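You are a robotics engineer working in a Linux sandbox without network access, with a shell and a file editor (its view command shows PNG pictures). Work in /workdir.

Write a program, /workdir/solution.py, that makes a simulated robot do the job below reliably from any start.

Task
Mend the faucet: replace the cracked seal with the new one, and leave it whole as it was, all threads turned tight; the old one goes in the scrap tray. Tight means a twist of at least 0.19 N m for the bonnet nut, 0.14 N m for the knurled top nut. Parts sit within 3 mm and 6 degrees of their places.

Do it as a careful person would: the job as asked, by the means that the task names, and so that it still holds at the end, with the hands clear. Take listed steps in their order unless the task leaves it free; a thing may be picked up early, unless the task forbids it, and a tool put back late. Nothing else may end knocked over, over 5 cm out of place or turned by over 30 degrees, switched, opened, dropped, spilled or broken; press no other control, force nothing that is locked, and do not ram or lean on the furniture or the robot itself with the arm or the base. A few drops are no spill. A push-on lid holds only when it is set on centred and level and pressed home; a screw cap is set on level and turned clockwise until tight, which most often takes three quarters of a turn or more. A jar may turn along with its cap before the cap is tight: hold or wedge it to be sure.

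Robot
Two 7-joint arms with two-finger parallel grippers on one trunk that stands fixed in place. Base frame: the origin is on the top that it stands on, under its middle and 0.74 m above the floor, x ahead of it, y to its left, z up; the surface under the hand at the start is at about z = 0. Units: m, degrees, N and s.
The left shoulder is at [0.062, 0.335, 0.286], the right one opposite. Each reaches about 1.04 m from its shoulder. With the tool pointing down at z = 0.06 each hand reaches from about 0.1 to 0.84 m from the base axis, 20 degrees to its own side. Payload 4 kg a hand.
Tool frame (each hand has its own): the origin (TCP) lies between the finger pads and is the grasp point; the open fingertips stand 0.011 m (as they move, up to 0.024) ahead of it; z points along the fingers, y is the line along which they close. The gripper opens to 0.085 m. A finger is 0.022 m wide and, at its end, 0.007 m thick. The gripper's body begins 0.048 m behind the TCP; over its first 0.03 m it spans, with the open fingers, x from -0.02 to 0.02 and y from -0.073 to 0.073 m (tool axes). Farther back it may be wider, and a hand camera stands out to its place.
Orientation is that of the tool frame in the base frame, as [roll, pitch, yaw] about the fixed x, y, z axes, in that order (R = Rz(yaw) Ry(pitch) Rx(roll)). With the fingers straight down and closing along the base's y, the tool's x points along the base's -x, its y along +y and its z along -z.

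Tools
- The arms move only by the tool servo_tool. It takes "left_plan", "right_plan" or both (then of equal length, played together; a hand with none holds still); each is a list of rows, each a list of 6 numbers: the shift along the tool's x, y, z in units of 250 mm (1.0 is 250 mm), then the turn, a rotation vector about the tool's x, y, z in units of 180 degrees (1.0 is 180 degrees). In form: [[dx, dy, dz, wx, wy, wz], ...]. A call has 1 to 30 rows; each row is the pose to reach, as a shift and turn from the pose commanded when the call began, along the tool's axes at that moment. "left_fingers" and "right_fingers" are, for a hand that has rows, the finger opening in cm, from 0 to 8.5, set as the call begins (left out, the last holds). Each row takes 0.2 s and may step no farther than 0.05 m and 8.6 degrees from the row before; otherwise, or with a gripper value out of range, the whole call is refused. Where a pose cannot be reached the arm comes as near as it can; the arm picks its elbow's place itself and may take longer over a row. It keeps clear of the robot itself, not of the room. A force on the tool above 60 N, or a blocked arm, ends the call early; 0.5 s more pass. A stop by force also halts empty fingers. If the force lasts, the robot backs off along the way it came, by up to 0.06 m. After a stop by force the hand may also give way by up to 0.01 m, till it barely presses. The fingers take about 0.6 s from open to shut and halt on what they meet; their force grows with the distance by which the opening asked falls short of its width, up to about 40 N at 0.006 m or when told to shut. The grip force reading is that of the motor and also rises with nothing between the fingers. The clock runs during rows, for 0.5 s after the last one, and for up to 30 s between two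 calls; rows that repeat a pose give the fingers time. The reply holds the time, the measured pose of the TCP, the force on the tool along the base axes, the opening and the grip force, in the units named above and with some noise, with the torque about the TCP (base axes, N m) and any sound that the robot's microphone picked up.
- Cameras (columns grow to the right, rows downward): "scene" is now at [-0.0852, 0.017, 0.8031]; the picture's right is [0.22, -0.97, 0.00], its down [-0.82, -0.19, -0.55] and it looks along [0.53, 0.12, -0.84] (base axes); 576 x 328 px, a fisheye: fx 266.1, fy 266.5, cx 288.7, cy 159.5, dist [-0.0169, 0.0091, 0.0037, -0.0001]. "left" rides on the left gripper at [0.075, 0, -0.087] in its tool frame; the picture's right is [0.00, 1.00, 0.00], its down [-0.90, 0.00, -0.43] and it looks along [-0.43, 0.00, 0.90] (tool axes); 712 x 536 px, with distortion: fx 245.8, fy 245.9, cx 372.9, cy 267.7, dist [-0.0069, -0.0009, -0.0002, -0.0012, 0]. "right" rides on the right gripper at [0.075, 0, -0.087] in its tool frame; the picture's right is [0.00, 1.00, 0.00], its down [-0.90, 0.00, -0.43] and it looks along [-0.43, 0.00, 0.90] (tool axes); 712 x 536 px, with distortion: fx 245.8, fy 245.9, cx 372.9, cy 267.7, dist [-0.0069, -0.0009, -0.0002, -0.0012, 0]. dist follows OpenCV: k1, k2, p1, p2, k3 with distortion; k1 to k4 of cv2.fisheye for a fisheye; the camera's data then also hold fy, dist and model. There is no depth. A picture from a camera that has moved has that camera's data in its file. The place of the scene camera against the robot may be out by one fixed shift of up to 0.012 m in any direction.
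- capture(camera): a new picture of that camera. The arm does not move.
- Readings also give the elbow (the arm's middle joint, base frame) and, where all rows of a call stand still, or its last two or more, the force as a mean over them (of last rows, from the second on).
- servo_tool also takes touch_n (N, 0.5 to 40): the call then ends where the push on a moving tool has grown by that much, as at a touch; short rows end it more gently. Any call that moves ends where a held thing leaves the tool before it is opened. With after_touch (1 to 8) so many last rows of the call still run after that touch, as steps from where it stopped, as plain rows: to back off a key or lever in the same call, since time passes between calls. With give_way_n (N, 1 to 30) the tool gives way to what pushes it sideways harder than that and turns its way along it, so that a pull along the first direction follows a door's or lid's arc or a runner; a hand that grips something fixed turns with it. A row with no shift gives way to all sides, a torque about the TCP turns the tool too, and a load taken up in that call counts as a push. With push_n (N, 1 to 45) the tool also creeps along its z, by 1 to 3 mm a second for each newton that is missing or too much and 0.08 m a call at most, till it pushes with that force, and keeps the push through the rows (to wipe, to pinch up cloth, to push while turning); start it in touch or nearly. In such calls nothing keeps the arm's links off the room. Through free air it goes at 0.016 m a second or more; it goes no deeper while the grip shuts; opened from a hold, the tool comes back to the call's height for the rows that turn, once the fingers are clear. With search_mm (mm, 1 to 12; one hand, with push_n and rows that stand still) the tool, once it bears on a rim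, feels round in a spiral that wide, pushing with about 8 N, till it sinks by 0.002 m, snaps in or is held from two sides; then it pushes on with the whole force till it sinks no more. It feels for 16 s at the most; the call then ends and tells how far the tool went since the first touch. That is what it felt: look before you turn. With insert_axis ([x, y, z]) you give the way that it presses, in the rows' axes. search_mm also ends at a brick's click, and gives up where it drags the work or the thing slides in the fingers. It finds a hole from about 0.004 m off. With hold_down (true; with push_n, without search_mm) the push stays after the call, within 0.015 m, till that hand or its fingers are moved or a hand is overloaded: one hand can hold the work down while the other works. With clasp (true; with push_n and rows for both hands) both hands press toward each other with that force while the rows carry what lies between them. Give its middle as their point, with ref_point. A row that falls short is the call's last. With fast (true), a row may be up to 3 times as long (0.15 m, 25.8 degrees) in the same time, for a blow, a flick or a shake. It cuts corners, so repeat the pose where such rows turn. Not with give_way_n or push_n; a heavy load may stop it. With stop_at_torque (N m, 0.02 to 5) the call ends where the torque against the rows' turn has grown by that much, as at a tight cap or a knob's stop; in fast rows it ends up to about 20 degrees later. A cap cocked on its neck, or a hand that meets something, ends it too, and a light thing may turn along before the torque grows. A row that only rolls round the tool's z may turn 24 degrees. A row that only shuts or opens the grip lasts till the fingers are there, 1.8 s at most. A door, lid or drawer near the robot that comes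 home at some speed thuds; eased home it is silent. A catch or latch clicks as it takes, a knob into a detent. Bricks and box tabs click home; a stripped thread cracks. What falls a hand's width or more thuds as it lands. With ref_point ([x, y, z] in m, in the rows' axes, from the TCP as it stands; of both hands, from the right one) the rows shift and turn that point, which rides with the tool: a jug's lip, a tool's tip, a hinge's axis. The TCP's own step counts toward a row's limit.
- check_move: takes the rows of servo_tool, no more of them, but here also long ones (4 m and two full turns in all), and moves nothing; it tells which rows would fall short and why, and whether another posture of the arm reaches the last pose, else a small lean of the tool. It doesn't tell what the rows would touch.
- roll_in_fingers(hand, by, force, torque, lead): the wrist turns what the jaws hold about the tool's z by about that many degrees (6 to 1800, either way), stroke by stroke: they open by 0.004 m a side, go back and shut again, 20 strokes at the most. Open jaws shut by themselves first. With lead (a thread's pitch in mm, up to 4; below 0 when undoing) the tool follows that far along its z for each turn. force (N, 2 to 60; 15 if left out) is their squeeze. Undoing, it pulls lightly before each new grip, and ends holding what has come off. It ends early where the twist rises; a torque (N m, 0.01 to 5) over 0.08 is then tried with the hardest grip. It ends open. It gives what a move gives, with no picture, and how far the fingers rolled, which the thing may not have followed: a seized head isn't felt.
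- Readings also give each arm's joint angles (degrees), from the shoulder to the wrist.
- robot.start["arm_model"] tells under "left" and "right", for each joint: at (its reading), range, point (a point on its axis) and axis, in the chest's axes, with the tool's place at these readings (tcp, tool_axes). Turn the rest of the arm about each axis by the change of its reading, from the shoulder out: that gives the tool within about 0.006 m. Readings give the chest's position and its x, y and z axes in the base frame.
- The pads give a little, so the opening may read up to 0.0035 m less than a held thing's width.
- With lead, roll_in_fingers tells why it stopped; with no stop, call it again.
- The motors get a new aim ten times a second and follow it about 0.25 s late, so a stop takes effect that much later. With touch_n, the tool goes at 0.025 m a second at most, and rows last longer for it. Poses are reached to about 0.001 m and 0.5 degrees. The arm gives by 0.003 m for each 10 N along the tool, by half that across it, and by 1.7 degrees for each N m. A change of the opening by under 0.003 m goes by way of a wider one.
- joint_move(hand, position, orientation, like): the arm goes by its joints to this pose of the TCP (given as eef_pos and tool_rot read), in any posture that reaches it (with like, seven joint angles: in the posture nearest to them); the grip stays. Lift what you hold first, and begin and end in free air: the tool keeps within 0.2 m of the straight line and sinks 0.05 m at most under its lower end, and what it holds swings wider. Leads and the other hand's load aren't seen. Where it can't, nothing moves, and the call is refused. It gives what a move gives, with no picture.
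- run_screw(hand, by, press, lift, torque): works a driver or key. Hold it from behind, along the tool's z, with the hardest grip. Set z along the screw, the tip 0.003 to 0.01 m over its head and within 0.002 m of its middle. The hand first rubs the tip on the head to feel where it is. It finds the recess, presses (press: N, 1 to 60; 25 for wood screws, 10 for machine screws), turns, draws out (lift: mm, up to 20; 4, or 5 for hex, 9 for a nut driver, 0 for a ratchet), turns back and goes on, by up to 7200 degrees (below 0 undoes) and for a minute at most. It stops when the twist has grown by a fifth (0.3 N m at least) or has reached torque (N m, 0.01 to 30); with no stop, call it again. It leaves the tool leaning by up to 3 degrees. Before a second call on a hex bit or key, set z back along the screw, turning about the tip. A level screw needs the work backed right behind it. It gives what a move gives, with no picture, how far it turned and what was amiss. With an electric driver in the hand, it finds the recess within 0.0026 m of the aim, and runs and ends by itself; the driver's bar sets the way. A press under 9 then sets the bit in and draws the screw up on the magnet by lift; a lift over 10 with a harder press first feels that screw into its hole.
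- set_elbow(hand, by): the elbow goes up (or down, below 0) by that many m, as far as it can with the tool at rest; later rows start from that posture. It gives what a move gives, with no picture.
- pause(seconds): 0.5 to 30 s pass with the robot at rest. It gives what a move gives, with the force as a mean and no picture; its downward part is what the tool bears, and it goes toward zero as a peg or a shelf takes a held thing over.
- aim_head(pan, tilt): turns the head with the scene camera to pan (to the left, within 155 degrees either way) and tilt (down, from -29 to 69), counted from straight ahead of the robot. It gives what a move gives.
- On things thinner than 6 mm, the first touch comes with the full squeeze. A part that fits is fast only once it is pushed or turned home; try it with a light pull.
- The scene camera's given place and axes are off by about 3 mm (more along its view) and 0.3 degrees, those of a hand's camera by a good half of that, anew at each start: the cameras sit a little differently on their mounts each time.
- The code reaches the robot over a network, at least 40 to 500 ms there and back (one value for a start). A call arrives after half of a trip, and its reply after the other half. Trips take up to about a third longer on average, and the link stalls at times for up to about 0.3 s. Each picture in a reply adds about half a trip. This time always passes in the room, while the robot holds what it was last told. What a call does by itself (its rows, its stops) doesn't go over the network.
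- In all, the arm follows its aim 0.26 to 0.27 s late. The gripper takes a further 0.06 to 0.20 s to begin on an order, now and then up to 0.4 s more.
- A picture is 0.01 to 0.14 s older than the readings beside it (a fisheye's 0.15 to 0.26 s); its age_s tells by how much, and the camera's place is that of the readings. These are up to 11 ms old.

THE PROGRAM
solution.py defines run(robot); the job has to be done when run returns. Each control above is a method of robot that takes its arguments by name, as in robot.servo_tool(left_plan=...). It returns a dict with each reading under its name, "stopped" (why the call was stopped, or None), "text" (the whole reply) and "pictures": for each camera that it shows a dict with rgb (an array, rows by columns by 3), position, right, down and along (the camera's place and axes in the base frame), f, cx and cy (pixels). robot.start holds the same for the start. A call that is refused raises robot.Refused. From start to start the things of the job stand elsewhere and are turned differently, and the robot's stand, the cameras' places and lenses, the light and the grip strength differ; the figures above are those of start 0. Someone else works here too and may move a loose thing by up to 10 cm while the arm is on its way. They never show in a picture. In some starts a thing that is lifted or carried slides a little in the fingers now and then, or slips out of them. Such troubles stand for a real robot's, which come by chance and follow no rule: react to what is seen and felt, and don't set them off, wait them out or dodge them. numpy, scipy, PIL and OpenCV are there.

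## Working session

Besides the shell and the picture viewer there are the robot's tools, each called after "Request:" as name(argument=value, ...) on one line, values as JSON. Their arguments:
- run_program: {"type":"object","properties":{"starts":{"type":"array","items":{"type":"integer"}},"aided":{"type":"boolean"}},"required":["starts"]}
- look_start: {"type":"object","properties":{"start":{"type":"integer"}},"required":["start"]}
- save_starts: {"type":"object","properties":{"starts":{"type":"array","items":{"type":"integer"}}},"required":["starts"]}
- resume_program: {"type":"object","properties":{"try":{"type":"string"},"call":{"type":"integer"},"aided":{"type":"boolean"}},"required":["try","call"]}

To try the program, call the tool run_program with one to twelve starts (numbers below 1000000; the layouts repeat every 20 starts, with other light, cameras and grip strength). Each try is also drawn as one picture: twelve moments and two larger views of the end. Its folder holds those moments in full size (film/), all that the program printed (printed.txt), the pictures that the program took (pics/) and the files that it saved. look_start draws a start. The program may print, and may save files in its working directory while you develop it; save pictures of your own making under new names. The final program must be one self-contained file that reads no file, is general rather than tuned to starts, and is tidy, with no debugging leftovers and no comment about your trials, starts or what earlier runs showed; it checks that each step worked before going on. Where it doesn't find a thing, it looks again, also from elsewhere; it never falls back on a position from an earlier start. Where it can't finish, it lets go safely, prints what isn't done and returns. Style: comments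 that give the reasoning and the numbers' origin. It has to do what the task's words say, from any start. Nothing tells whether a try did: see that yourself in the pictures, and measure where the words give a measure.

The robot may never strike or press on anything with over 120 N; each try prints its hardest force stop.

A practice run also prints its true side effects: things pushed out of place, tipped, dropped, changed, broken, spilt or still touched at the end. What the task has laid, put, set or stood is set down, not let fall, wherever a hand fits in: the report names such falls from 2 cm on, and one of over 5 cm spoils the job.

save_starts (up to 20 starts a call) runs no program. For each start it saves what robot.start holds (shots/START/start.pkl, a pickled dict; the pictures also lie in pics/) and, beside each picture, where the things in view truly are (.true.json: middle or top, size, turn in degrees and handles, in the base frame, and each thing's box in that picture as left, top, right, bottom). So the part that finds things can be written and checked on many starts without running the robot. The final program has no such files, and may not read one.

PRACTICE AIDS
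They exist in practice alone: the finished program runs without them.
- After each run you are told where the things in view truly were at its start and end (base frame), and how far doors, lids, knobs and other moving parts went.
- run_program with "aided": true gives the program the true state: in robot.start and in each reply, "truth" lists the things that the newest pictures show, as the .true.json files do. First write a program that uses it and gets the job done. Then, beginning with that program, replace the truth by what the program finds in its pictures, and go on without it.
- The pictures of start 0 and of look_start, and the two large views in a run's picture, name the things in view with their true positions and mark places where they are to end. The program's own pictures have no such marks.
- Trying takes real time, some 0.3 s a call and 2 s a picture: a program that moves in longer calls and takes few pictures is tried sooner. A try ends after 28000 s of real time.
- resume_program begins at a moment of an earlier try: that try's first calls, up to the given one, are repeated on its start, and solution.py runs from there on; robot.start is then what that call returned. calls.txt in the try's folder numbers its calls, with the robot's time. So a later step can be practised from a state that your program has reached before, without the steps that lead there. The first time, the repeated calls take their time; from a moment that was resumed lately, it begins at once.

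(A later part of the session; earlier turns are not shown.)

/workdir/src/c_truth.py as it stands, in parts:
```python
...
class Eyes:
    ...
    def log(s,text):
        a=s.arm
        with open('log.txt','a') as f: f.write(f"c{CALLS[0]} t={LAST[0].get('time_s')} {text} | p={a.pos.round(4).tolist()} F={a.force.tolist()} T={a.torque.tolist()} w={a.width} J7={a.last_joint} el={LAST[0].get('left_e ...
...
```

Request:
run_program(starts=[20,21,22,23,24,25,29,33,35,36,37,39], aided=true)

```text
start 20: the program ran to its end; ended at 492 s after 323 calls; force stops 0; side effects: wf spout is still touched; picture: runs/015_start20/film.png
truly, at the start (base frame, m): new seal middle [0.381, 0.265, 0.005], turned 137.0 degrees; swivel spout middle [0.431, 0.06, 0.055], turned -180.0 degrees; glide ring middle [0.499, 0.06, 0.059], turned -180.0 degrees; dome trim middle [0.5, 0.06, 0.094], turned -180.0 degrees; faucet lever middle [0.5, 0.03, 0.111], turned -180.0 degrees; bonnet nut middle [0.5, 0.06, 0.079], turned -180.0 degrees; knurled top nut middle [0.5, 0.06, 0.129], turned -180.0 degrees; cracked seal middle [0.5, 0.06, 0.014], turned -180.0 degrees; scrap tray top [0.77, 0.06, 0.004], turned -180.0 degrees; faucet leaflet middle [0.591, -0.294, 0.133], turned -161.0 degrees
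truly, at the end (base frame, m): new seal middle [0.5, 0.06, 0.014], turned 138.0 degrees; swivel spout middle [0.427, 0.057, 0.09], turned -178.0 degrees; glide ring middle [0.29, -0.001, 0.006], turned 30.0 degrees; dome trim middle [0.397, -0.031, 0.009], turned 30.0 degrees; faucet lever middle [0.44, -0.087, 0.008], turned 150.0 degrees; bonnet nut middle [0.529, -0.045, 0.014], turned 174.0 degrees; knurled top nut middle [0.411, 0.164, 0.009], turned -96.0 degrees; cracked seal middle [0.771, 0.059, 0.009], turned 180.0 degrees; scrap tray top [0.771, 0.06, 0.004], turned 180.0 degrees; scrap tray middle [0.771, 0.06, 0.013], turned 180.0 degrees; faucet leaflet middle [0.591, -0.294, 0.133], turned -161.0 degrees
FAILED Trouble('the spout does not slide down to its seat')

start 21: the program ran to its end; ended at 569 s after 286 calls; force stops 0; side effects: wf spout is still touched; picture: runs/015_start21/film.png
truly, at the start (base frame, m): new seal middle [0.395, -0.03, 0.005], turned 64.0 degrees; swivel spout middle [0.531, 0.11, 0.055], turned -180.0 degrees; glide ring middle [0.599, 0.11, 0.059], turned -180.0 degrees; dome trim middle [0.6, 0.11, 0.094], turned -180.0 degrees; faucet lever middle [0.6, 0.08, 0.111], turned -180.0 degrees; bonnet nut middle [0.6, 0.11, 0.079], turned -180.0 degrees; knurled top nut middle [0.6, 0.11, 0.129], turned -180.0 degrees; cracked seal middle [0.6, 0.11, 0.014], turned -180.0 degrees; scrap tray top [0.87, 0.11, 0.004], turned -180.0 degrees; faucet leaflet middle [0.684, -0.199, 0.133], turned 168.0 degrees
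truly, at the end (base frame, m): new seal middle [0.6, 0.111, 0.014], turned 80.0 degrees; swivel spout middle [0.528, 0.108, 0.089], turned -178.0 degrees; glide ring middle [0.36, 0.065, 0.006], turned 45.0 degrees; dome trim middle [0.51, 0.274, 0.009], turned 180.0 degrees; faucet lever middle [0.458, 0.2, 0.008], turned 15.0 degrees; bonnet nut middle [0.389, 0.17, 0.014], turned -86.0 degrees; knurled top nut middle [0.511, 0.199, 0.009], turned -130.0 degrees; cracked seal middle [0.87, 0.11, 0.009], turned -165.0 degrees; scrap tray top [0.87, 0.11, 0.004], turned -180.0 degrees; faucet leaflet middle [0.684, -0.199, 0.133], turned 168.0 degrees; scrap tray middle [0.87, 0.11, 0.013], turned -180.0 degrees
FAILED Trouble('the spout does not slide down to its seat')

start 22: the program ran to its end; ended at 371 s after 186 calls; force stops 0; side effects: none; picture: runs/015_start22/film.png
truly, at the start (base frame, m): new seal middle [0.335, 0.164, 0.005], turned -7.0 degrees; swivel spout middle [0.16, 0.119, 0.055], turned 90.0 degrees; dome trim middle [0.16, 0.05, 0.094], turned 90.0 degrees; faucet lever middle [0.13, 0.05, 0.111], turned 90.0 degrees; knurled top nut middle [0.16, 0.05, 0.129], turned 90.0 degrees; scrap tray top [0.16, -0.22, 0.004], turned 90.0 degrees; scrap tray middle [0.16, -0.22, 0.013], turned 90.0 degrees
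truly, at the end (base frame, m): new seal middle [0.335, 0.164, 0.005], turned -7.0 degrees; swivel spout middle [0.099, 0.103, 0.018], turned 69.0 degrees; glide ring middle [0.355, -0.145, 0.006], turned 89.0 degrees; dome trim middle [0.37, -0.011, 0.009], turned 90.0 degrees; faucet lever middle [0.294, -0.112, 0.008], turned 150.0 degrees; bonnet nut middle [0.294, -0.205, 0.014], turned 167.0 degrees; knurled top nut middle [0.25, -0.101, 0.009], turned 170.0 degrees; cracked seal middle [0.16, 0.05, 0.014], turned 90.0 degrees; scrap tray top [0.16, -0.22, 0.004], turned 90.0 degrees; scrap tray middle [0.16, -0.22, 0.013], turned 90.0 degrees; faucet leaflet middle [-0.216, 0.085, 0.133], turned 77.0 degrees
FAILED Dropped()

start 23: the program ran to its end; ended at 672 s after 334 calls; force stops 0; side effects: wf spout is still touched; picture: runs/015_start23/film.png
truly, at the start (base frame, m): new seal middle [0.624, -0.03, 0.005], turned 77.0 degrees; swivel spout middle [0.581, 0.06, 0.055], turned -180.0 degrees; glide ring middle [0.649, 0.06, 0.059], turned -180.0 degrees; dome trim middle [0.65, 0.06, 0.094], turned 180.0 degrees; faucet lever middle [0.65, 0.03, 0.111], turned 180.0 degrees; bonnet nut middle [0.65, 0.06, 0.079], turned -180.0 degrees; knurled top nut middle [0.65, 0.06, 0.129], turned -180.0 degrees; cracked seal middle [0.65, 0.06, 0.014], turned 180.0 degrees; scrap tray top [0.92, 0.06, 0.004], turned -180.0 degrees; faucet leaflet middle [0.598, -0.21, 0.133], turned -177.0 degrees
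truly, at the end (base frame, m): new seal middle [0.65, 0.06, 0.014], turned 2.0 degrees; swivel spout middle [0.578, 0.058, 0.089], turned -178.0 degrees; glide ring middle [0.41, 0.15, 0.006], turned -180.0 degrees; dome trim middle [0.561, 0.225, 0.009], turned -180.0 degrees; faucet lever middle [0.507, 0.15, 0.008], turned 15.0 degrees; bonnet nut middle [0.44, 0.076, 0.014], turned -106.0 degrees; knurled top nut middle [0.56, 0.15, 0.009], turned -133.0 degrees; cracked seal middle [0.92, 0.059, 0.009], turned -179.0 degrees; faucet leaflet middle [0.598, -0.21, 0.133], turned -177.0 degrees; scrap tray middle [0.92, 0.06, 0.013], turned 180.0 degrees
FAILED Trouble('the spout does not slide down to its seat')

start 24: the program ran to its end; ended at 561 s after 236 calls; force stops 0; side effects: wf seal is still touched; picture: runs/015_start24/film.png
truly, at the start (base frame, m): new seal middle [0.455, 0.11, 0.005], turned -116.0 degrees; swivel spout middle [0.531, 0.11, 0.055], turned -180.0 degrees; glide ring middle [0.599, 0.11, 0.059], turned -180.0 degrees; dome trim middle [0.6, 0.11, 0.094], turned 180.0 degrees; faucet lever middle [0.6, 0.08, 0.111], turned 180.0 degrees; bonnet nut middle [0.6, 0.11, 0.079], turned -180.0 degrees; knurled top nut middle [0.6, 0.11, 0.129], turned -180.0 degrees; cracked seal middle [0.6, 0.11, 0.014], turned 180.0 degrees; scrap tray top [0.87, 0.11, 0.004], turned -180.0 degrees; faucet leaflet middle [0.65, -0.144, 0.133], turned 162.0 degrees
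truly, at the end (base frame, m): new seal middle [0.6, 0.11, 0.014], turned -57.0 degrees; swivel spout middle [0.693, 0.181, 0.027], turned 105.0 degrees; glide ring middle [0.524, 0.304, 0.006], turned -180.0 degrees; dome trim middle [0.372, 0.169, 0.009], turned -180.0 degrees; faucet lever middle [0.467, 0.225, 0.008], turned -30.0 degrees; bonnet nut middle [0.404, 0.26, 0.014], turned -85.0 degrees; knurled top nut middle [0.51, 0.202, 0.009], turned -170.0 degrees; cracked seal middle [0.872, 0.11, 0.009], turned -149.0 degrees; scrap tray top [0.87, 0.11, 0.004], turned -180.0 degrees; faucet leaflet middle [0.65, -0.144, 0.133], turned 162.0 degrees; scrap tray middle [0.87, 0.11, 0.013], turned -180.0 degrees
FAILED Trouble('the new seal does not slide down to its seat')

start 25: the program ran to its end; ended at 492 s after 293 calls; force stops 0; side effects: wf spout is still touched; picture: runs/015_start25/film.png
truly, at the start (base frame, m): new seal middle [0.32, 0.242, 0.005], turned 45.0 degrees; swivel spout middle [0.481, 0.11, 0.055], turned -180.0 degrees; glide ring middle [0.549, 0.11, 0.059], turned -180.0 degrees; dome trim middle [0.55, 0.11, 0.094], turned -180.0 degrees; faucet lever middle [0.55, 0.08, 0.111], turned -180.0 degrees; bonnet nut middle [0.55, 0.11, 0.079], turned -180.0 degrees; knurled top nut middle [0.55, 0.11, 0.129], turned -180.0 degrees; cracked seal middle [0.55, 0.11, 0.014], turned -180.0 degrees; scrap tray top [0.82, 0.11, 0.004], turned -180.0 degrees; faucet leaflet middle [0.651, -0.162, 0.133], turned -168.0 degrees
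truly, at the end (base frame, m): new seal middle [0.551, 0.11, 0.014], turned 60.0 degrees; swivel spout middle [0.478, 0.108, 0.089], turned -178.0 degrees; glide ring middle [0.356, 0.036, 0.006], turned 0.0 degrees; dome trim middle [0.521, 0.005, 0.009], turned 30.0 degrees; faucet lever middle [0.431, 0.019, 0.008], turned 180.0 degrees; bonnet nut middle [0.431, 0.26, 0.014], turned -87.0 degrees; knurled top nut middle [0.46, 0.2, 0.009], turned -148.0 degrees; cracked seal middle [0.82, 0.111, 0.009], turned -149.0 degrees; scrap tray top [0.82, 0.11, 0.004], turned -180.0 degrees; faucet leaflet middle [0.651, -0.162, 0.133], turned -168.0 degrees; scrap tray middle [0.82, 0.11, 0.013], turned -180.0 degrees
FAILED Trouble('the spout does not slide down to its seat')

start 29: the program ran to its end; ended at 544 s after 297 calls; force stops 0; side effects: wf spout is still touched; picture: runs/015_start29/film.png
truly, at the start (base frame, m): new seal middle [0.287, 0.17, 0.005], turned -154.0 degrees; swivel spout middle [0.381, 0.06, 0.055], turned -180.0 degrees; glide ring middle [0.449, 0.06, 0.059], turned -180.0 degrees; dome trim middle [0.45, 0.06, 0.094], turned 180.0 degrees; faucet lever middle [0.45, 0.03, 0.111], turned 180.0 degrees; bonnet nut middle [0.45, 0.06, 0.079], turned -180.0 degrees; knurled top nut middle [0.45, 0.06, 0.129], turned -180.0 degrees; cracked seal middle [0.45, 0.06, 0.014], turned 180.0 degrees; scrap tray top [0.72, 0.06, 0.004], turned -180.0 degrees; faucet leaflet middle [0.557, -0.343, 0.133], turned 176.0 degrees; scrap tray middle [0.72, 0.06, 0.013], turned -180.0 degrees
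truly, at the end (base frame, m): new seal middle [0.45, 0.06, 0.014], turned -123.0 degrees; swivel spout middle [0.377, 0.058, 0.088], turned -178.0 degrees; glide ring middle [0.601, 0.164, 0.006], turned 180.0 degrees; dome trim middle [0.465, -0.06, 0.009], turned 135.0 degrees; faucet lever middle [0.369, -0.067, 0.008], turned 135.0 degrees; bonnet nut middle [0.301, -0.045, 0.014], turned 139.0 degrees; knurled top nut middle [0.526, -0.03, 0.009], turned 125.0 degrees; cracked seal middle [0.72, 0.06, 0.009], turned -180.0 degrees; scrap tray top [0.72, 0.06, 0.004], turned -180.0 degrees; scrap tray middle [0.72, 0.06, 0.013], turned -180.0 degrees; faucet leaflet middle [0.557, -0.343, 0.133], turned 176.0 degrees
FAILED Trouble('the spout does not slide down to its seat')

start 33: the program ran to its end; ended at 511 s after 293 calls; force stops 0; side effects: wf spout is still touched; picture: runs/015_start33/film.png
truly, at the start (base frame, m): new seal middle [0.368, 0.034, 0.005], turned 13.0 degrees; swivel spout middle [0.581, 0.06, 0.055], turned -180.0 degrees; glide ring middle [0.649, 0.06, 0.059], turned -180.0 degrees; dome trim middle [0.65, 0.06, 0.094], turned -180.0 degrees; faucet lever middle [0.65, 0.03, 0.111], turned -180.0 degrees; bonnet nut middle [0.65, 0.06, 0.079], turned -180.0 degrees; knurled top nut middle [0.65, 0.06, 0.129], turned -180.0 degrees; cracked seal middle [0.65, 0.06, 0.014], turned -180.0 degrees; scrap tray top [0.92, 0.06, 0.004], turned -180.0 degrees; faucet leaflet middle [0.568, -0.172, 0.133], turned -171.0 degrees
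truly, at the end (base frame, m): new seal middle [0.65, 0.06, 0.014], turned -48.0 degrees; swivel spout middle [0.577, 0.058, 0.089], turned -178.0 degrees; glide ring middle [0.425, 0.195, 0.006], turned -180.0 degrees; dome trim middle [0.56, 0.225, 0.009], turned 179.0 degrees; faucet lever middle [0.507, 0.149, 0.008], turned 14.0 degrees; bonnet nut middle [0.441, 0.104, 0.014], turned -84.0 degrees; knurled top nut middle [0.558, 0.152, 0.009], turned -133.0 degrees; faucet leaflet middle [0.568, -0.172, 0.133], turned -171.0 degrees; scrap tray middle [0.92, 0.06, 0.013], turned -180.0 degrees
FAILED Trouble('the spout does not slide down to its seat')

start 35: the program ran to its end; ended at 573 s after 336 calls; force stops 0; side effects: wf spout is still touched; picture: runs/015_start35/film.png
truly, at the start (base frame, m): new seal middle [0.505, 0.179, 0.005], turned 93.0 degrees; swivel spout middle [0.581, 0.06, 0.055], turned -180.0 degrees; glide ring middle [0.649, 0.06, 0.059], turned -180.0 degrees; dome trim middle [0.65, 0.06, 0.094], turned 180.0 degrees; faucet lever middle [0.65, 0.03, 0.111], turned 180.0 degrees; bonnet nut middle [0.65, 0.06, 0.079], turned -180.0 degrees; knurled top nut middle [0.65, 0.06, 0.129], turned -180.0 degrees; cracked seal middle [0.65, 0.06, 0.014], turned 180.0 degrees; scrap tray top [0.92, 0.06, 0.004], turned -180.0 degrees; faucet leaflet middle [0.621, -0.302, 0.133], turned -170.0 degrees
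truly, at the end (base frame, m): new seal middle [0.65, 0.06, 0.014], turned 108.0 degrees; swivel spout middle [0.578, 0.057, 0.092], turned -178.0 degrees; glide ring middle [0.41, 0.149, 0.006], turned -179.0 degrees; dome trim middle [0.44, 0.075, 0.009], turned -135.0 degrees; faucet lever middle [0.462, -0.014, 0.008], turned 165.0 degrees; bonnet nut middle [0.575, 0.254, 0.014], turned -91.0 degrees; knurled top nut middle [0.515, -0.044, 0.009], turned -101.0 degrees; cracked seal middle [0.921, 0.061, 0.009], turned -149.0 degrees; scrap tray middle [0.921, 0.06, 0.013], turned 180.0 degrees; faucet leaflet middle [0.621, -0.302, 0.133], turned -170.0 degrees
FAILED Trouble('the spout does not slide down to its seat')

start 36: the program ran to its end; ended at 608 s after 295 calls; force stops 0; side effects: wf seal is still touched; picture: runs/015_start36/film.png
truly, at the start (base frame, m): new seal middle [0.449, 0.231, 0.005], turned 141.0 degrees; swivel spout middle [0.581, 0.11, 0.055], turned -180.0 degrees; glide ring middle [0.649, 0.11, 0.059], turned -180.0 degrees; dome trim middle [0.65, 0.11, 0.094], turned -180.0 degrees; faucet lever middle [0.65, 0.08, 0.111], turned -180.0 degrees; bonnet nut middle [0.65, 0.11, 0.079], turned -180.0 degrees; knurled top nut middle [0.65, 0.11, 0.129], turned -180.0 degrees; cracked seal middle [0.65, 0.11, 0.014], turned -180.0 degrees; scrap tray top [0.92, 0.11, 0.004], turned -180.0 degrees; faucet leaflet middle [0.54, -0.163, 0.133], turned -179.0 degrees
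truly, at the end (base frame, m): new seal middle [0.65, 0.11, 0.016], turned 141.0 degrees; swivel spout middle [0.741, 0.182, 0.027], turned 105.0 degrees; glide ring middle [0.365, 0.14, 0.006], turned -179.0 degrees; dome trim middle [0.44, 0.11, 0.009], turned -121.0 degrees; faucet lever middle [0.515, 0.201, 0.008], turned 0.0 degrees; bonnet nut middle [0.561, 0.305, 0.014], turned -87.0 degrees; knurled top nut middle [0.56, 0.201, 0.009], turned -130.0 degrees; cracked seal middle [0.921, 0.109, 0.009], turned 151.0 degrees; scrap tray top [0.92, 0.11, 0.004], turned -180.0 degrees; scrap tray middle [0.92, 0.11, 0.013], turned -180.0 degrees; faucet leaflet middle [0.54, -0.163, 0.133], turned -179.0 degrees
FAILED Trouble('the new seal does not slide down to its seat')

start 37: the program ran to its end; ended at 551 s after 324 calls; force stops 0; side effects: wf spout is still touched; picture: runs/015_start37/film.png
truly, at the start (base frame, m): new seal middle [0.297, 0.125, 0.005], turned -107.0 degrees; swivel spout middle [0.381, 0.06, 0.055], turned -180.0 degrees; glide ring middle [0.449, 0.06, 0.059], turned -180.0 degrees; dome trim middle [0.45, 0.06, 0.094], turned 180.0 degrees; faucet lever middle [0.45, 0.03, 0.111], turned 180.0 degrees; bonnet nut middle [0.45, 0.06, 0.079], turned -180.0 degrees; knurled top nut middle [0.45, 0.06, 0.129], turned -180.0 degrees; cracked seal middle [0.45, 0.06, 0.014], turned 180.0 degrees; scrap tray top [0.72, 0.06, 0.004], turned -180.0 degrees; faucet leaflet middle [0.543, -0.176, 0.133], turned -174.0 degrees
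truly, at the end (base frame, m): new seal middle [0.45, 0.06, 0.014], turned -77.0 degrees; swivel spout middle [0.374, 0.058, 0.08], turned -177.0 degrees; glide ring middle [0.51, 0.269, 0.006], turned -180.0 degrees; dome trim middle [0.585, 0.226, 0.009], turned 180.0 degrees; faucet lever middle [0.33, -0.032, 0.008], turned 180.0 degrees; bonnet nut middle [0.225, -0.002, 0.014], turned -111.0 degrees; knurled top nut middle [0.599, 0.149, 0.009], turned -88.0 degrees; cracked seal middle [0.721, 0.06, 0.009], turned -179.0 degrees; scrap tray top [0.72, 0.06, 0.004], turned 180.0 degrees; faucet leaflet middle [0.543, -0.176, 0.133], turned -174.0 degrees; scrap tray middle [0.72, 0.06, 0.013], turned 180.0 degrees
FAILED Trouble('the spout does not slide down to its seat')

start 39: the program ran to its end; ended at 490 s after 269 calls; force stops 0; side effects: wf spout is still touched; picture: runs/015_start39/film.png
truly, at the start (base frame, m): new seal middle [0.408, 0.052, 0.005], turned 139.0 degrees; swivel spout middle [0.481, 0.06, 0.055], turned -180.0 degrees; glide ring middle [0.549, 0.06, 0.059], turned -180.0 degrees; dome trim middle [0.55, 0.06, 0.094], turned 180.0 degrees; faucet lever middle [0.55, 0.03, 0.111], turned 180.0 degrees; bonnet nut middle [0.55, 0.06, 0.079], turned -180.0 degrees; knurled top nut middle [0.55, 0.06, 0.129], turned -180.0 degrees; cracked seal middle [0.55, 0.06, 0.014], turned 180.0 degrees; scrap tray top [0.82, 0.06, 0.004], turned -180.0 degrees; faucet leaflet middle [0.491, -0.194, 0.133], turned 159.0 degrees
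truly, at the end (base frame, m): new seal middle [0.55, 0.06, 0.014], turned -161.0 degrees; swivel spout middle [0.477, 0.058, 0.088], turned -178.0 degrees; glide ring middle [0.49, 0.273, 0.006], turned 170.0 degrees; dome trim middle [0.356, 0.135, 0.009], turned 180.0 degrees; faucet lever middle [0.439, 0.189, 0.008], turned 135.0 degrees; bonnet nut middle [0.384, 0.225, 0.014], turned -81.0 degrees; knurled top nut middle [0.46, 0.15, 0.009], turned -120.0 degrees; cracked seal middle [0.821, 0.061, 0.009], turned 180.0 degrees; scrap tray top [0.82, 0.06, 0.004], turned 180.0 degrees; faucet leaflet middle [0.491, -0.194, 0.133], turned 159.0 degrees; scrap tray middle [0.82, 0.06, 0.013], turned 180.0 degrees
FAILED Trouble('the spout does not slide down to its seat')
```

```bash
cd /workdir/runs; cat > /workdir/dev/lg.sh <<'E'
#!/bin/bash
# lg.sh run pattern [n]
grep -E "$2" /workdir/runs/$1/log.txt | sed 's/ J7=.*//; s/left hand//; s/  */ /g' | cut -c1-${4:-210} | tail -${3:-40}
E
chmod +x /workdir/dev/lg.sh; /workdir/dev/lg.sh 015_start39 . 62; du -sh 015_start39
```

```text
c179 !! check_move would fall short: row 7, 8, 9 (row 7: joint 7 at its end (1 is at the shoulder); short by 0.001 m and 33.0 degrees; another posture of the arm reaches the last pose)
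c180 !! check_move every row is in reach
c182 t=374.2 PIC before cracked seal true [0.55, 0.06, 0.014] yaw 180.0 tilt 0 | p=[0.5488, 0.0661, 0.1869] F=[0.1, -0.4, 0.4] T=[-0.02, 0.01, 0.0] w=0.0646
c186 t=379.3 PIC gripped on cracked seal true [0.55, 0.06, 0.014] yaw 180.0 tilt 0 inhand [-0.1, 0.4, -0.0] | p=[0.5473, 0.0639, 0.0349] F=[-0.1, 0.4, -0.3] T=[0.02, -0.01, -0.04] w=0.0479
c189 t=384.6 PIC drawn off cracked seal true [0.549, 0.061, 0.17] yaw 180.0 tilt 0 inhand [0.1, -0.2, 0.2] | p=[0.5467, 0.0654, 0.1907] F=[-1.0, 0.3, -0.4] T=[-0.06, -0.03, 0.0] w=0.0479
c190 !! check_move every row is in reach
c192 t=387.5 PIC over spot cracked seal true [0.818, 0.056, 0.17] yaw 179.0 tilt 0 inhand [-0.1, -0.2, 0.6] | p=[0.8158, 0.0602, 0.1903] F=[-0.2, -0.2, -0.2] T=[0.0, -0.01, -0.02] w=0.0479
c194 t=389.4 PIC near spot cracked seal true [0.822, 0.062, 0.031] yaw 180.0 tilt 0 inhand [-0.1, 0.0, -0.2] | p=[0.8195, 0.066, 0.0521] F=[0.1, 0.0, 0.3] T=[-0.05, 0.02, -0.03] w=0.0479
c199 t=396.3 PIC after cracked seal true [0.821, 0.061, 0.009] yaw 180.0 tilt 0 | p=[0.8192, 0.063, 0.1893] F=[-0.4, 0.4, 0.3] T=[0.01, 0.02, 0.0] w=0.0572
c201 !! check_move every row is in reach
c202 !! check_move every row is in reach
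c204 t=402.0 PIC high over new seal true [0.408, 0.052, 0.005] yaw 139.0 tilt 0 | p=[0.4091, 0.0532, 0.1908] F=[0.0, -0.6, -0.3] T=[0.0, -0.01, 0.01] w=0.064
c206 t=403.7 PIC locate new seal true [0.408, 0.052, 0.005] yaw 139.0 tilt 0 | p=[0.41, 0.0538, 0.086] F=[-0.5, 0.0, 0.3] T=[0.0, 0.0, -0.01] w=0.064
c208 t=406.0 PIC just over new seal true [0.408, 0.052, 0.005] yaw 139.0 tilt 0 | p=[0.4118, 0.0566, 0.0417] F=[0.9, -0.6, 0.5] T=[-0.01, 0.01, 0.01] w=0.064
c211 t=409.6 PIC gripped new seal true [0.408, 0.052, 0.005] yaw 139.0 tilt 0 inhand [0.0, 0.4, -0.0] | p=[0.4111, 0.0558, 0.0265] F=[0.0, -0.7, -0.3] T=[0.03, 0.0, -0.05] w=0.0475
c213 t=410.9 PIC lifted new seal true [0.408, 0.053, 0.047] yaw 139.0 tilt 0 inhand [0.1, 0.2, 0.8] | p=[0.4113, 0.0567, 0.0677] F=[0.3, 0.6, 0.6] T=[0.01, 0.01, 0.0] w=0.0475
c216 t=417.0 PIC over post new seal true [0.551, 0.059, 0.168] yaw -161.0 tilt 0 inhand [-0.0, -0.4, 0.7] | p=[0.5501, 0.0638, 0.1888] F=[-0.4, 0.4, -0.3] T=[-0.01, -0.01, 0.02] w=0.0475
c218 t=418.5 PIC at tip new seal true [0.55, 0.06, 0.139] yaw -161.0 tilt 0 inhand [0.2, -0.1, 0.3] | p=[0.5488, 0.0649, 0.1602] F=[-0.5, 0.0, -0.7] T=[0.01, 0.04, 0.0] w=0.0475
c220 t=421.8 PIC at entry new seal true [0.551, 0.06, 0.085] yaw -161.0 tilt 0 inhand [0.7, 0.3, 1.0] | p=[0.5493, 0.0653, 0.1055] F=[-0.3, -0.4, 0.3] T=[-0.02, 0.02, 0.0] w=0.0475
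c222 t=425.2 tap new seal 0.0000 0.0000 foot [0.5505 0.0596 0.0727] | p=[0.5492, 0.0643, 0.0992] F=[-0.7, 0.2, -0.9] T=[-0.01, 0.03, -0.01] w=0.0475
c224 t=428.2 tap new seal -0.0014 0.0000 foot [0.5504 0.0605 0.0689] | p=[0.5491, 0.0652, 0.0954] F=[-0.7, -0.6, 0.7] T=[0.02, 0.02, 0.02] w=0.0475
c225 t=431.3 slide new seal foot [0.5502 0.0594 0.0121] | p=[0.5489, 0.0641, 0.0386] F=[0.8, -0.1, 0.1] T=[0.03, 0.02, -0.02] w=0.0475
c226 t=433.0 slide new seal foot [0.5504 0.0598 0.0087] | p=[0.5491, 0.0645, 0.0352] F=[0.6, 0.6, 1.7] T=[-0.02, -0.01, -0.03] w=0.0475
c227 t=433.0 PIC seated new seal true [0.55, 0.06, 0.014] yaw -161.0 tilt 0 inhand [-0.3, -0.3, 0.3] | p=[0.5491, 0.0645, 0.0352] F=[0.6, 0.6, 1.7] T=[-0.02, -0.01, -0.03] w=0.0475
c230 t=436.0 PIC after new seal true [0.55, 0.06, 0.014] yaw -161.0 tilt 0 | p=[0.5473, 0.0602, 0.1914] F=[-0.9, 0.9, -0.1] T=[-0.01, -0.01, 0.05] w=0.0575
c232 t=442.3 PIC before spout true [0.642, 0.131, 0.027] yaw 105.0 tilt 17 | p=[0.646, 0.1245, 0.188] F=[-0.7, 0.8, -0.6] T=[-0.01, -0.02, -0.02] w=0.0394
c234 t=444.2 PIC just over spout true [0.642, 0.131, 0.027] yaw 105.0 tilt 17 | p=[0.6435, 0.1202, 0.0673] F=[0.2, 0.0, 0.0] T=[-0.02, -0.01, 0.01] w=0.0394
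c237 t=447.8 PIC gripped spout true [0.641, 0.131, 0.027] yaw 105.0 tilt 17 inhand [1.2, 0.6, -8.3] | p=[0.6445, 0.1204, 0.0379] F=[1.1, -0.9, 0.5] T=[0.08, 0.04, -0.03] w=0.0189
c239 t=449.9 PIC lifted spout true [0.64, 0.132, 0.07] yaw 105.0 tilt 17 inhand [1.0, 0.1, -8.6] | p=[0.643, 0.1215, 0.0812] F=[-0.4, 0.7, -2.8] T=[-0.06, -0.04, 0.01] w=0.0189
c242 t=456.0 PIC over post spout true [0.48, 0.058, 0.181] yaw -178.0 tilt 9 inhand [1.5, -0.4, -7.6] | p=[0.4929, 0.058, 0.1895] F=[-0.2, -0.2, -1.7] T=[0.01, -0.03, -0.05] w=0.0189
c244 t=457.6 PIC at tip spout true [0.481, 0.058, 0.163] yaw -178.0 tilt 9 inhand [1.2, -0.4, -7.7] | p=[0.4936, 0.058, 0.1717] F=[-0.4, -0.1, -2.0] T=[-0.01, -0.04, -0.03] w=0.0189
c246 t=460.8 PIC at entry spout true [0.479, 0.058, 0.109] yaw -178.0 tilt 9 inhand [1.4, -0.1, -7.4] | p=[0.4918, 0.0583, 0.1174] F=[0.5, 0.2, -2.8] T=[0.0, -0.01, 0.05] w=0.0189
c248 t=464.3 tap spout 0.0000 0.0000 foot [0.5502 0.0598 0.0759] | p=[0.4926, 0.0577, 0.1127] F=[-0.7, -0.7, -1.4] T=[0.02, -0.03, 0.01] w=0.0189
c250 t=466.9 tap spout -0.0014 0.0000 foot [0.5524 0.0595 0.077 ] | p=[0.4948, 0.0574, 0.1138] F=[0.4, -0.1, -2.2] T=[0.01, -0.04, 0.0] w=0.0189
c252 t=470.7 tap spout 0.0014 0.0000 foot [0.5488 0.0597 0.0739] | p=[0.4912, 0.0576, 0.1107] F=[0.1, 1.4, -1.8] T=[-0.03, -0.07, 0.01] w=0.0189
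c254 t=472.9 tap spout -0.0028 0.0000 foot [0.5537 0.0592 0.0771] | p=[0.4961, 0.0571, 0.1139] F=[-0.7, 0.8, -3.1] T=[-0.04, -0.02, -0.01] w=0.0189
c256 t=477.5 tap spout 0.0028 0.0000 foot [0.5471 0.0601 0.0697] | p=[0.4895, 0.058, 0.1065] F=[-0.6, 0.0, -1.6] T=[0.03, -0.03, -0.02] w=0.0189
c257 t=478.9 slide spout foot [0.5482 0.0598 0.0615] | p=[0.4906, 0.0577, 0.0983] F=[0.0, 0.8, -2.7] T=[-0.01, -0.01, 0.01] w=0.0189
c258 t=479.9 slide spout foot [0.5482 0.0598 0.0612] | p=[0.4906, 0.0578, 0.0981] F=[0.4, 0.5, -1.6] T=[-0.02, -0.01, -0.03] w=0.0189
c259 t=481.0 slide spout foot [0.5482 0.0598 0.0612] | p=[0.4906, 0.0578, 0.098] F=[0.5, 0.9, -2.2] T=[-0.05, 0.0, 0.01] w=0.0189
c260 t=482.1 slide spout foot [0.5482 0.0598 0.0611] | p=[0.4906, 0.0578, 0.0979] F=[1.8, 0.3, -1.6] T=[0.03, 0.04, -0.05] w=0.0189
c261 t=483.1 slide spout foot [0.5481 0.0598 0.0611] | p=[0.4905, 0.0578, 0.0979] F=[0.8, 1.0, -0.9] T=[-0.02, 0.01, -0.04] w=0.0189
c262 t=484.2 slide spout foot [0.5479 0.0602 0.0607] | p=[0.4903, 0.0582, 0.0976] F=[-0.1, 0.5, -1.6] T=[-0.06, 0.01, -0.03] w=0.0189
c263 t=485.3 slide spout foot [0.5479 0.0603 0.0607] | p=[0.4903, 0.0583, 0.0975] F=[-0.3, -0.2, -1.3] T=[0.01, -0.02, -0.04] w=0.0189
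c264 t=486.3 slide spout foot [0.5478 0.0602 0.0604] | p=[0.4903, 0.0583, 0.0974] F=[2.3, -0.2, -2.8] T=[0.01, 0.05, -0.03] w=0.0189
c264 t=486.3 EXC Traceback (most recent call last):
 File "solution.py", line 918, in run
 try: job.mend(); print('DONE')
 ~~~~~~~~^^
 File "solution.py", line 907, in mend
 self.spout_to_post()
 ~~~~~~~~~~~~~~~~~~^^
 File "solution.py", line 859, in spout_to_post
 self.slide_on(yaw, spout.seat, touch=3.5)
 ~~~~~~~~~~~~~^^^^^^^^^^^^^^^^^^^^^^^^^^^^
 File "solution.py", line 704, in slide_on
 raise Trouble(f"the {part.name} does not slide down to its seat")
<run_path>.Trouble: the spout does not slide down to its seat
 | p=[0.4903, 0.0583, 0.0974] F=[2.3, -0.2, -2.8] T=[0.01, 0.05, -0.03] w=0.0189
c265 t=486.3 PIC fail spout true [0.477, 0.058, 0.088] yaw -178.0 tilt 10 inhand [1.9, -0.1, -8.5] | p=[0.4903, 0.0583, 0.0974] F=[2.3, -0.2, -2.8] T=[0.01, 0.05, -0.03] w=0.0189
c266 t=486.3 PIC fail spout true [0.477, 0.058, 0.088] yaw -178.0 tilt 10 inhand [1.9, -0.1, -8.6] | p=[0.4903, 0.0583, 0.0975] F=[0.5, 0.0, -2.3] T=[-0.03, 0.04, -0.04] w=0.0189
c267 t=486.3 PIC fail | p=[0.4903, 0.0582, 0.0976] F=[1.1, 0.6, -2.2] T=[-0.02, 0.04, -0.04] w=0.0189
63M	015_start39
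```

```bash
cd /workdir/runs; for d in 015*; do echo $d; grep -E 'PIC (gripped|drawn off|over peg|after|before|lifted|fail) spout' $d/log.txt | sed 's/ | .*//; s/^c[0-9]* t=[0-9.]* PIC//; s/ spout true//; s/\[0[^]]*\] yaw/y/' | tr '\n' ';' | cut -c1-520; echo; done
```

```text
015_start20
 before y -180.0 tilt 2; gripped y 180.0 tilt 2 inhand [-0.1, -0.5, -1.0]; drawn off y 180.0 tilt 3 inhand [-0.1, 0.2, -1.7]; over peg y 105.0 tilt 2 inhand [-0.7, -0.5, -2.0]; after y 105.0 tilt 17; before y 105.0 tilt 17; gripped y 105.0 tilt 17 inhand [1.8, -0.3, -8.1]; lifted y 105.0 tilt 17 inhand [1.9, -0.3, -7.7]; fail y -178.0 tilt 10 inhand [2.5, -0.0, -8.9]; fail y -178.0 tilt 10 inhand [2.3, 0.1, -8.8];

015_start21
 before y -180.0 tilt 2; gripped y 180.0 tilt 2 inhand [-0.2, -0.9, -0.8]; drawn off y -180.0 tilt 2 inhand [0.3, -0.1, -1.8]; over peg y 105.0 tilt 2 inhand [-0.4, -0.1, -0.9]; after y 105.0 tilt 17; before y 105.0 tilt 17; gripped y 105.0 tilt 17 inhand [2.1, 0.7, -7.9]; lifted y 105.0 tilt 17 inhand [2.0, 0.0, -7.9]; fail y -178.0 tilt 9 inhand [1.3, 0.1, -7.5]; fail y -178.0 tilt 9 inhand [1.2, 0.2, -7.5];

015_start22
 before y 90.0 tilt 2; gripped y 90.0 tilt 2 inhand [-0.1, 0.3, -2.1]; drawn off y 90.0 tilt 3 inhand [0.4, -0.1, -1.7]; fail y 69.0 tilt 91 inhand [-145.9, -122.6, -146.0]; fail y 69.0 tilt 91 inhand [-145.5, -122.5, -146.1];

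015_start23
 before y -180.0 tilt 2; gripped y -180.0 tilt 2 inhand [0.1, -0.2, -1.9]; drawn off y -180.0 tilt 2 inhand [-1.1, 0.2, -2.8]; over peg y 106.0 tilt 5 inhand [-0.5, 0.6, -3.3]; after y 105.0 tilt 17; before y 105.0 tilt 17; gripped y 105.0 tilt 17 inhand [2.1, 0.1, -8.4]; lifted y 105.0 tilt 17 inhand [1.6, -0.2, -9.0]; fail y -178.0 tilt 10 inhand [1.8, 0.1, -8.1]; fail y -178.0 tilt 10 inhand [1.8, 0.0, -8.1];

015_start24
 before y -180.0 tilt 2; gripped y -180.0 tilt 2 inhand [-0.0, 0.5, -2.0]; drawn off y 180.0 tilt 2 inhand [-0.4, -0.6, -2.1]; over peg y 105.0 tilt 2 inhand [-0.2, 0.4, -1.6]; after y 105.0 tilt 17;

015_start25
 before y -180.0 tilt 2; gripped y -180.0 tilt 2 inhand [0.1, -0.2, -1.1]; drawn off y -180.0 tilt 2 inhand [-0.0, 0.1, -2.0]; over peg y 105.0 tilt 3 inhand [0.2, 0.1, -2.4]; after y 105.0 tilt 17; before y 105.0 tilt 17; gripped y 105.0 tilt 17 inhand [2.0, 0.1, -8.2]; lifted y 105.0 tilt 17 inhand [1.8, 0.2, -7.5]; fail y -178.0 tilt 9 inhand [1.2, 0.1, -7.9]; fail y -178.0 tilt 9 inhand [1.2, -0.0, -7.9];

015_start29
 before y -180.0 tilt 2; gripped y -180.0 tilt 2 inhand [-0.1, 0.5, -1.9]; drawn off y -180.0 tilt 2 inhand [-0.4, -0.4, -1.7]; over peg y 105.0 tilt 2 inhand [-0.7, 0.0, -1.9]; after y 105.0 tilt 17; before y 105.0 tilt 17; gripped y 105.0 tilt 17 inhand [1.2, -0.5, -8.4]; lifted y 105.0 tilt 17 inhand [1.0, 0.5, -8.1]; fail y -178.0 tilt 11 inhand [1.4, -0.1, -8.4]; fail y -178.0 tilt 11 inhand [1.4, -0.2, -8.5];

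015_start33
 before y -180.0 tilt 2; gripped y 180.0 tilt 2 inhand [-0.1, 0.5, -1.2]; drawn off y -180.0 tilt 3 inhand [0.4, 0.5, -1.8]; over peg y 105.0 tilt 3 inhand [0.2, 0.1, -2.0]; after y 105.0 tilt 17; before y 105.0 tilt 17; gripped y 105.0 tilt 17 inhand [1.9, -0.2, -8.3]; lifted y 105.0 tilt 17 inhand [1.2, -0.3, -8.4]; fail y -178.0 tilt 10 inhand [2.0, -0.2, -8.5]; fail y -178.0 tilt 10 inhand [2.0, -0.3, -8.6];

015_start35
 before y -180.0 tilt 2; gripped y -180.0 tilt 2 inhand [-0.1, 0.0, -2.0]; drawn off y -180.0 tilt 5 inhand [0.9, 0.1, -15.3]; over peg y 105.0 tilt 9 inhand [1.3, 0.7, -16.3]; after y 105.0 tilt 17; before y 105.0 tilt 17; gripped y 105.0 tilt 17 inhand [-0.1, 0.4, -8.1]; lifted y 105.0 tilt 17 inhand [0.3, 0.2, -8.4]; fail y -178.0 tilt 9 inhand [0.5, 0.2, -7.8]; fail y -178.0 tilt 9 inhand [0.5, 0.2, -8.0];

015_start36
 before y -180.0 tilt 2; gripped y -180.0 tilt 2 inhand [-0.1, 0.1, -2.0]; drawn off y -180.0 tilt 2 inhand [-0.5, 0.6, -1.1]; over peg y 105.0 tilt 3 inhand [-0.8, -0.3, -1.3]; after y 105.0 tilt 17;

015_start37
 before y -180.0 tilt 2; gripped y -180.0 tilt 2 inhand [0.0, -0.2, -2.0]; drawn off y -180.0 tilt 2 inhand [0.2, -0.1, -1.8]; over peg y 105.0 tilt 5 inhand [-1.1, 0.3, -4.4]; after y 105.0 tilt 17; before y 105.0 tilt 17; gripped y 105.0 tilt 17 inhand [0.1, 0.0, -8.3]; lifted y 105.0 tilt 17 inhand [-0.5, -0.0, -8.3]; fail y -177.0 tilt 22 inhand [1.5, 0.3, -12.6]; fail y -177.0 tilt 22 inhand [1.5, -0.7, -12.5];

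015_start39
 before y -180.0 tilt 2; gripped y 180.0 tilt 2 inhand [0.2, 0.0, -2.0]; drawn off y 180.0 tilt 2 inhand [-0.3, -0.3, -1.0]; over peg y 105.0 tilt 2 inhand [0.2, -0.0, -1.4]; after y 105.0 tilt 17; before y 105.0 tilt 17; gripped y 105.0 tilt 17 inhand [1.2, 0.6, -8.3]; lifted y 105.0 tilt 17 inhand [1.0, 0.1, -8.6]; fail y -178.0 tilt 10 inhand [1.9, -0.1, -8.5]; fail y -178.0 tilt 10 inhand [1.9, -0.1, -8.6];
```

```bash
cd /workdir/runs; for d in 015*; do echo $d $(grep -c MOVED $d/log.txt) ; grep -E '!!' $d/log.txt | grep -v 'check_move' | sed 's/^c[0-9]* //' | cut -c1-150 | sed 's/[0-9.]\+/N/g' | sort | uniq -c | sort -rn | head -4; done 2>&1 | head -60; grep -h MOVED 015*/log.txt | cut -c1-140; /workdir/dev/lg.sh 015_start22 . 30
```

```text
015_start20 0
      1 !! set_elbow left hand out of reach, approached as far as the arm can: row N
015_start21 0
      1 !! set_elbow left hand out of reach, approached as far as the arm can: row N
015_start22 0
      1 !! set_elbow left hand out of reach, approached as far as the arm can: row N
      1 !! servo_tool stopped in row N (left hand): the held thing left the tool; the commanded pose is now the measured one
      1 !! servo_tool left hand out of reach, approached as far as the arm can: row N (row N: joint N, N at its end (N is at the shoulder); short by N m a
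      1 !! servo_tool left hand out of reach, approached as far as the arm can: row N (row N: joint N, N at its end (N is at the shoulder); short by N m
015_start23 0
      1 !! set_elbow left hand out of reach, approached as far as the arm can: row N
015_start24 0
      1 !! set_elbow left hand out of reach, approached as far as the arm can: row N
      1 !! servo_tool left hand out of reach, approached as far as the arm can: row N (row N: joint N, N at its end (N is at the shoulder); short by N m a
      1 !! servo_tool left hand out of reach, approached as far as the arm can: row N (row N: joint N, N at its end (N is at the shoulder); short by N m
015_start25 0
      1 !! set_elbow left hand out of reach, approached as far as the arm can: row N
      1 !! servo_tool left hand out of reach, approached as far as the arm can: row N (row N: joint N, N at its end (N is at the shoulder); short by N m a
      1 !! servo_tool left hand out of reach, approached as far as the arm can: row N (row N: joint N, N at its end (N is at the shoulder); short by N m
015_start29 0
      1 !! set_elbow left hand out of reach, approached as far as the arm can: row N
015_start33 0
      1 !! set_elbow left hand out of reach, approached as far as the arm can: row N
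015_start35 0
      1 !! set_elbow left hand out of reach, approached as far as the arm can: row N
015_start36 0
      1 !! set_elbow left hand out of reach, approached as far as the arm can: row N
015_start37 0
      1 !! set_elbow left hand out of reach, approached as far as the arm can: row N
015_start39 0
      1 !! set_elbow left hand out of reach, approached as far as the arm can: row N
c160 t=340.5 PIC over spot glide ring true [0.355, -0.146, 0.168] yaw 89.0 tilt 2 inhand [-0.1, -0.0, 0.5] | p=[0.3604, -0.146, 0.1894] F=[1.0, -0.4, 0.6] T=[-0.01, -0.06, -0.01] w=0.0472
c162 t=342.3 PIC near spot glide ring true [0.354, -0.146, 0.028] yaw 89.0 tilt 2 inhand [0.2, 0.3, 0.8] | p=[0.3596, -0.1457, 0.0491] F=[-0.3, -0.8, 0.8] T=[0.0, 0.0, -0.03] w=0.0472
c167 t=347.7 PIC parked glide ring true [0.355, -0.145, 0.006] yaw 89.0 tilt 0 | p=[0.3595, -0.1441, 0.0773] F=[0.0, -0.2, 0.0] T=[0.01, 0.01, 0.01] w=0.0559
c169 !! check_move every row is in reach
c170 !! check_move every row is in reach
c172 t=354.6 PIC before spout true [0.16, 0.119, 0.053] yaw 90.0 tilt 2 | p=[0.1593, 0.0991, 0.1911] F=[0.7, -0.8, 0.4] T=[0.0, 0.03, 0.01] w=0.0398
c174 t=357.0 PIC just over spout true [0.16, 0.119, 0.053] yaw 90.0 tilt 2 | p=[0.1592, 0.0998, 0.0858] F=[-0.6, 0.0, -0.3] T=[0.04, -0.02, 0.02] w=0.0398
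c177 t=360.8 PIC gripped spout true [0.16, 0.119, 0.053] yaw 90.0 tilt 2 inhand [-0.1, 0.3, -2.1] | p=[0.1598, 0.0994, 0.0552] F=[0.4, -0.2, -0.1] T=[-0.03, -0.02, -0.01] w=0.0186
c180 t=365.4 PIC drawn off spout true [0.16, 0.118, 0.188] yaw 90.0 tilt 3 inhand [0.4, -0.1, -1.7] | p=[0.1601, 0.0989, 0.1898] F=[0.6, 0.1, -2.5] T=[-0.04, -0.02, 0.0] w=0.0186
c181 !! servo_tool stopped in row 8 (): the held thing left the tool; the commanded pose is now the measured one
c181 t=367.7 EXC Traceback (most recent call last):
 File "solution.py", line 918, in run
 try: job.mend(); print('DONE')
 ~~~~~~~~^^
 File "solution.py", line 903, in mend
 self.spout_to_peg()
 ~~~~~~~~~~~~~~~~~^^
 File "solution.py", line 839, in spout_to_peg
 self.carry(bench.place(PEG), yaw)
 ~~~~~~~~~~^^^^^^^^^^^^^^^^^^^^^^^
 File "solution.py", line 531, in carry
 self.check_hold()
 ~~~~~~~~~~~~~~~^^
 File "solution.py", line 523, in check_hold
 raise Dropped
<run_path>.Dropped
 | p=[0.207, -0.0466, 0.1903] F=[0.0, 0.0, -0.3] T=[-0.05, -0.02, -0.02] w=0.0001
c182 t=367.7 PIC fail spout true [0.099, 0.103, 0.018] yaw 69.0 tilt 91 inhand [-145.9, -122.6, -146.0] | p=[0.207, -0.0466, 0.1903] F=[0.0, 0.0, -0.3] T=[-0.05, -0.02, -0.02] w=0.0001
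c183 t=367.7 PIC fail spout true [0.099, 0.103, 0.018] yaw 69.0 tilt 91 inhand [-145.5, -122.5, -146.1] | p=[0.207, -0.0464, 0.1902] F=[-0.2, -0.4, 0.4] T=[-0.02, -0.03, 0.0] w=0.0001
c184 t=367.7 PIC fail | p=[0.207, -0.0464, 0.1902] F=[-0.4, -1.2, -0.3] T=[-0.02, 0.03, 0.03] w=0.0001
```

```bash
cd /workdir/runs; cat > /workdir/dev/slides.py <<'E'
import re,sys,glob,numpy as np
for d in sorted(glob.glob(f'/workdir/runs/{sys.argv[1]}*')):
    prev=None; out=[]
    for l in open(d+'/log.txt'):
        m=re.match(r'(c\d+) t=(\S+) PIC (.*?) true (\[.*?\]) yaw (\S+) tilt (\S+) inhand (\[.*?\]).* w=(\S+)',l)
        if not m: continue
        v=np.array(eval(m[7])); t=float(m[6])
        if 'gripped' in m[3]: prev=None
        if prev is not None and (np.linalg.norm(v-prev[0])>2.0 or abs(t-prev[1])>3) and 'fail' not in m[3]: out.append(f'   {m[1]} t={m[2]} {m[3]}: {prev[0].tolist()}->{v.tolist()} tilt {prev[1]:.0f}->{t:.0f} w {prev[2]}->{m[8]}')
        prev=(v,t,m[8])
    print(d[-11:]); [print(o) for o in out]
E
python3 /workdir/dev/slides.py 015; grep -h 'servo_tool.*out of reach' 015*/log.txt | cut -c1-220; tail -5 015_start22/calls.txt | cut -c1-200
```

```text
015_start20
   c300 t=463.4 over post spout: [1.9, -0.3, -7.7]->[1.5, -0.6, -7.8] tilt 17->9 w 0.0188->0.0188
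015_start21
   c125 t=333.0 drawn off bonnet nut: [0.1, -0.3, 0.5]->[-2.4, -0.1, 0.6] tilt 0->0 w 0.0502->0.0487
   c259 t=526.8 over post spout: [2.0, 0.0, -7.9]->[1.7, 0.1, -8.4] tilt 17->9 w 0.0188->0.0188
015_start22
015_start23
   c307 t=629.3 over post spout: [1.6, -0.2, -9.0]->[2.0, -0.1, -8.1] tilt 17->9 w 0.0189->0.0189
015_start24
   c51 t=171.0 drawn off top nut: [0.1, -0.1, 0.5]->[-1.6, -0.1, 0.1] tilt 0->5 w 0.0236->0.024
015_start25
   c266 t=458.9 over post spout: [1.8, 0.2, -7.5]->[1.6, 0.4, -7.9] tilt 17->9 w 0.0186->0.0186
015_start29
   c270 t=504.8 over post spout: [1.0, 0.5, -8.1]->[0.9, 0.2, -8.8] tilt 17->9 w 0.0188->0.0188
015_start33
   c51 t=144.7 drawn off top nut: [0.3, -0.2, 0.5]->[-0.4, 0.2, -1.4] tilt 0->0 w 0.0239->0.0236
   c125 t=300.9 drawn off bonnet nut: [0.2, -0.2, 0.5]->[1.2, -0.2, -1.5] tilt 0->0 w 0.05->0.0495
   c270 t=484.1 over post spout: [1.2, -0.3, -8.4]->[1.3, -0.4, -8.5] tilt 17->9 w 0.0189->0.0189
015_start35
   c195 t=379.7 drawn off spout: [-0.1, 0.0, -2.0]->[0.9, 0.1, -15.3] tilt 2->5 w 0.0189->0.0189
   c197 t=384.5 over peg spout: [0.9, 0.1, -15.3]->[1.3, 0.7, -16.3] tilt 5->9 w 0.0189->0.0189
   c309 t=537.5 over post spout: [0.3, 0.2, -8.4]->[0.4, 0.3, -7.9] tilt 17->9 w 0.0188->0.0188
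015_start36
015_start37
   c54 t=149.6 over spot top nut: [0.3, -0.1, 1.9]->[0.8, -0.2, 4.4] tilt 0->0 w 0.0231->0.0235
   c208 t=380.9 over peg spout: [0.2, -0.1, -1.8]->[-1.1, 0.3, -4.4] tilt 2->5 w 0.019->0.019
   c277 t=482.2 over post spout: [-0.5, -0.0, -8.3]->[0.5, -0.2, -9.1] tilt 17->9 w 0.0187->0.0187
015_start39
   c150 t=328.7 over spot glide ring: [-0.0, 0.1, 0.4]->[-2.1, 0.4, 0.9] tilt 2->2 w 0.0473->0.0465
   c242 t=456.0 over post spout: [1.0, 0.1, -8.6]->[1.5, -0.4, -7.6] tilt 17->9 w 0.0189->0.0189
c30 !! servo_tool left hand out of reach, approached as far as the arm can: row 8 (row 8: joint 3, 7 at its end (1 is at the shoulder); short by 0.001 m and 18.0 degrees)
c105 !! servo_tool left hand out of reach, approached as far as the arm can: row 11 (row 11: joint 3, 7 at its end (1 is at the shoulder); short by 0.001 m and 18.0 degrees)
c30 !! servo_tool left hand out of reach, approached as far as the arm can: row 9 (row 9: joint 3, 7 at its end (1 is at the shoulder); short by 0.002 m and 17.0 degrees)
c106 !! servo_tool left hand out of reach, approached as far as the arm can: row 13 (row 13: joint 3, 7 at its end (1 is at the shoulder); short by 0.001 m and 17.0 degrees)
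c30 !! servo_tool left hand out of reach, approached as far as the arm can: row 10 (row 10: joint 3, 7 at its end (1 is at the shoulder); short by 0.001 m and 17.0 degrees)
c106 !! servo_tool left hand out of reach, approached as far as the arm can: row 7 (row 7: joint 3, 7 at its end (1 is at the shoulder); short by 0.001 m and 17.0 degrees)
182 367.8 s capture
183 369.5 s pause
184 369.6 s capture
185 371.2 s pause
186 371.3 s capture
```

```bash
cd /workdir; cat > dev/data.py <<'E'
import pickle, cv2, numpy as np, glob, os
from PIL import Image, ImageDraw
def load(run,want=None):
    p=f'/workdir/runs/{run}/data.pk'
    if os.path.exists(p+'l'): D=pickle.load(open(p+'l','rb'))
    else:
        D=[]; f=open(p+'s','rb')
        while True:
            try: D.append(pickle.load(f))
            except EOFError: break
    D=[d for d in D if want is None or want(d)]
    for d in D:
        c=d['cam']; c['rgb']=cv2.imdecode(np.frombuffer(c['rgb'],np.uint8),1); d['run']=run
        for k in ('position','right','down','along','dist'): c[k]=np.array(c[k],float)
        d['T']={}
        for t in d.get('truth') or []: d['T'].setdefault(t['name'],{}).update(t)
    return D
def sheet(ims,cols,labels=None,out='/workdir/pics/m.png'):
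    w=max(i.shape[1] for i in ims); h=max(i.shape[0] for i in ims)
    S=Image.new('RGB',(w*cols,h*((len(ims)+cols-1)//cols)))
    for k,a in enumerate(ims):
        a=Image.fromarray(np.ascontiguousarray(a))
        if labels: ImageDraw.Draw(a).text((3,3),str(labels[k]),fill=(255,255,0))
        S.paste(a,((k%cols)*w,(k//cols)*h))
    S.save(out)
E
python3 -c "
import sys; sys.path.insert(0,'dev')
from data import *
ims=[];L=[]
for n,tags in ((22,('gripped','drawn off','fail')),(35,('gripped','drawn off','over peg','just over'))):
    D=load(f'015_start{n}',lambda d:d['part']=='spout' and d['tag'] in tags)
    for d in D[:4]: ims.append(d['cam']['rgb'][60:460,130:610]);L.append((n,d['tag']))
sheet(ims,4,L)
"
```

```text
(no output)
```

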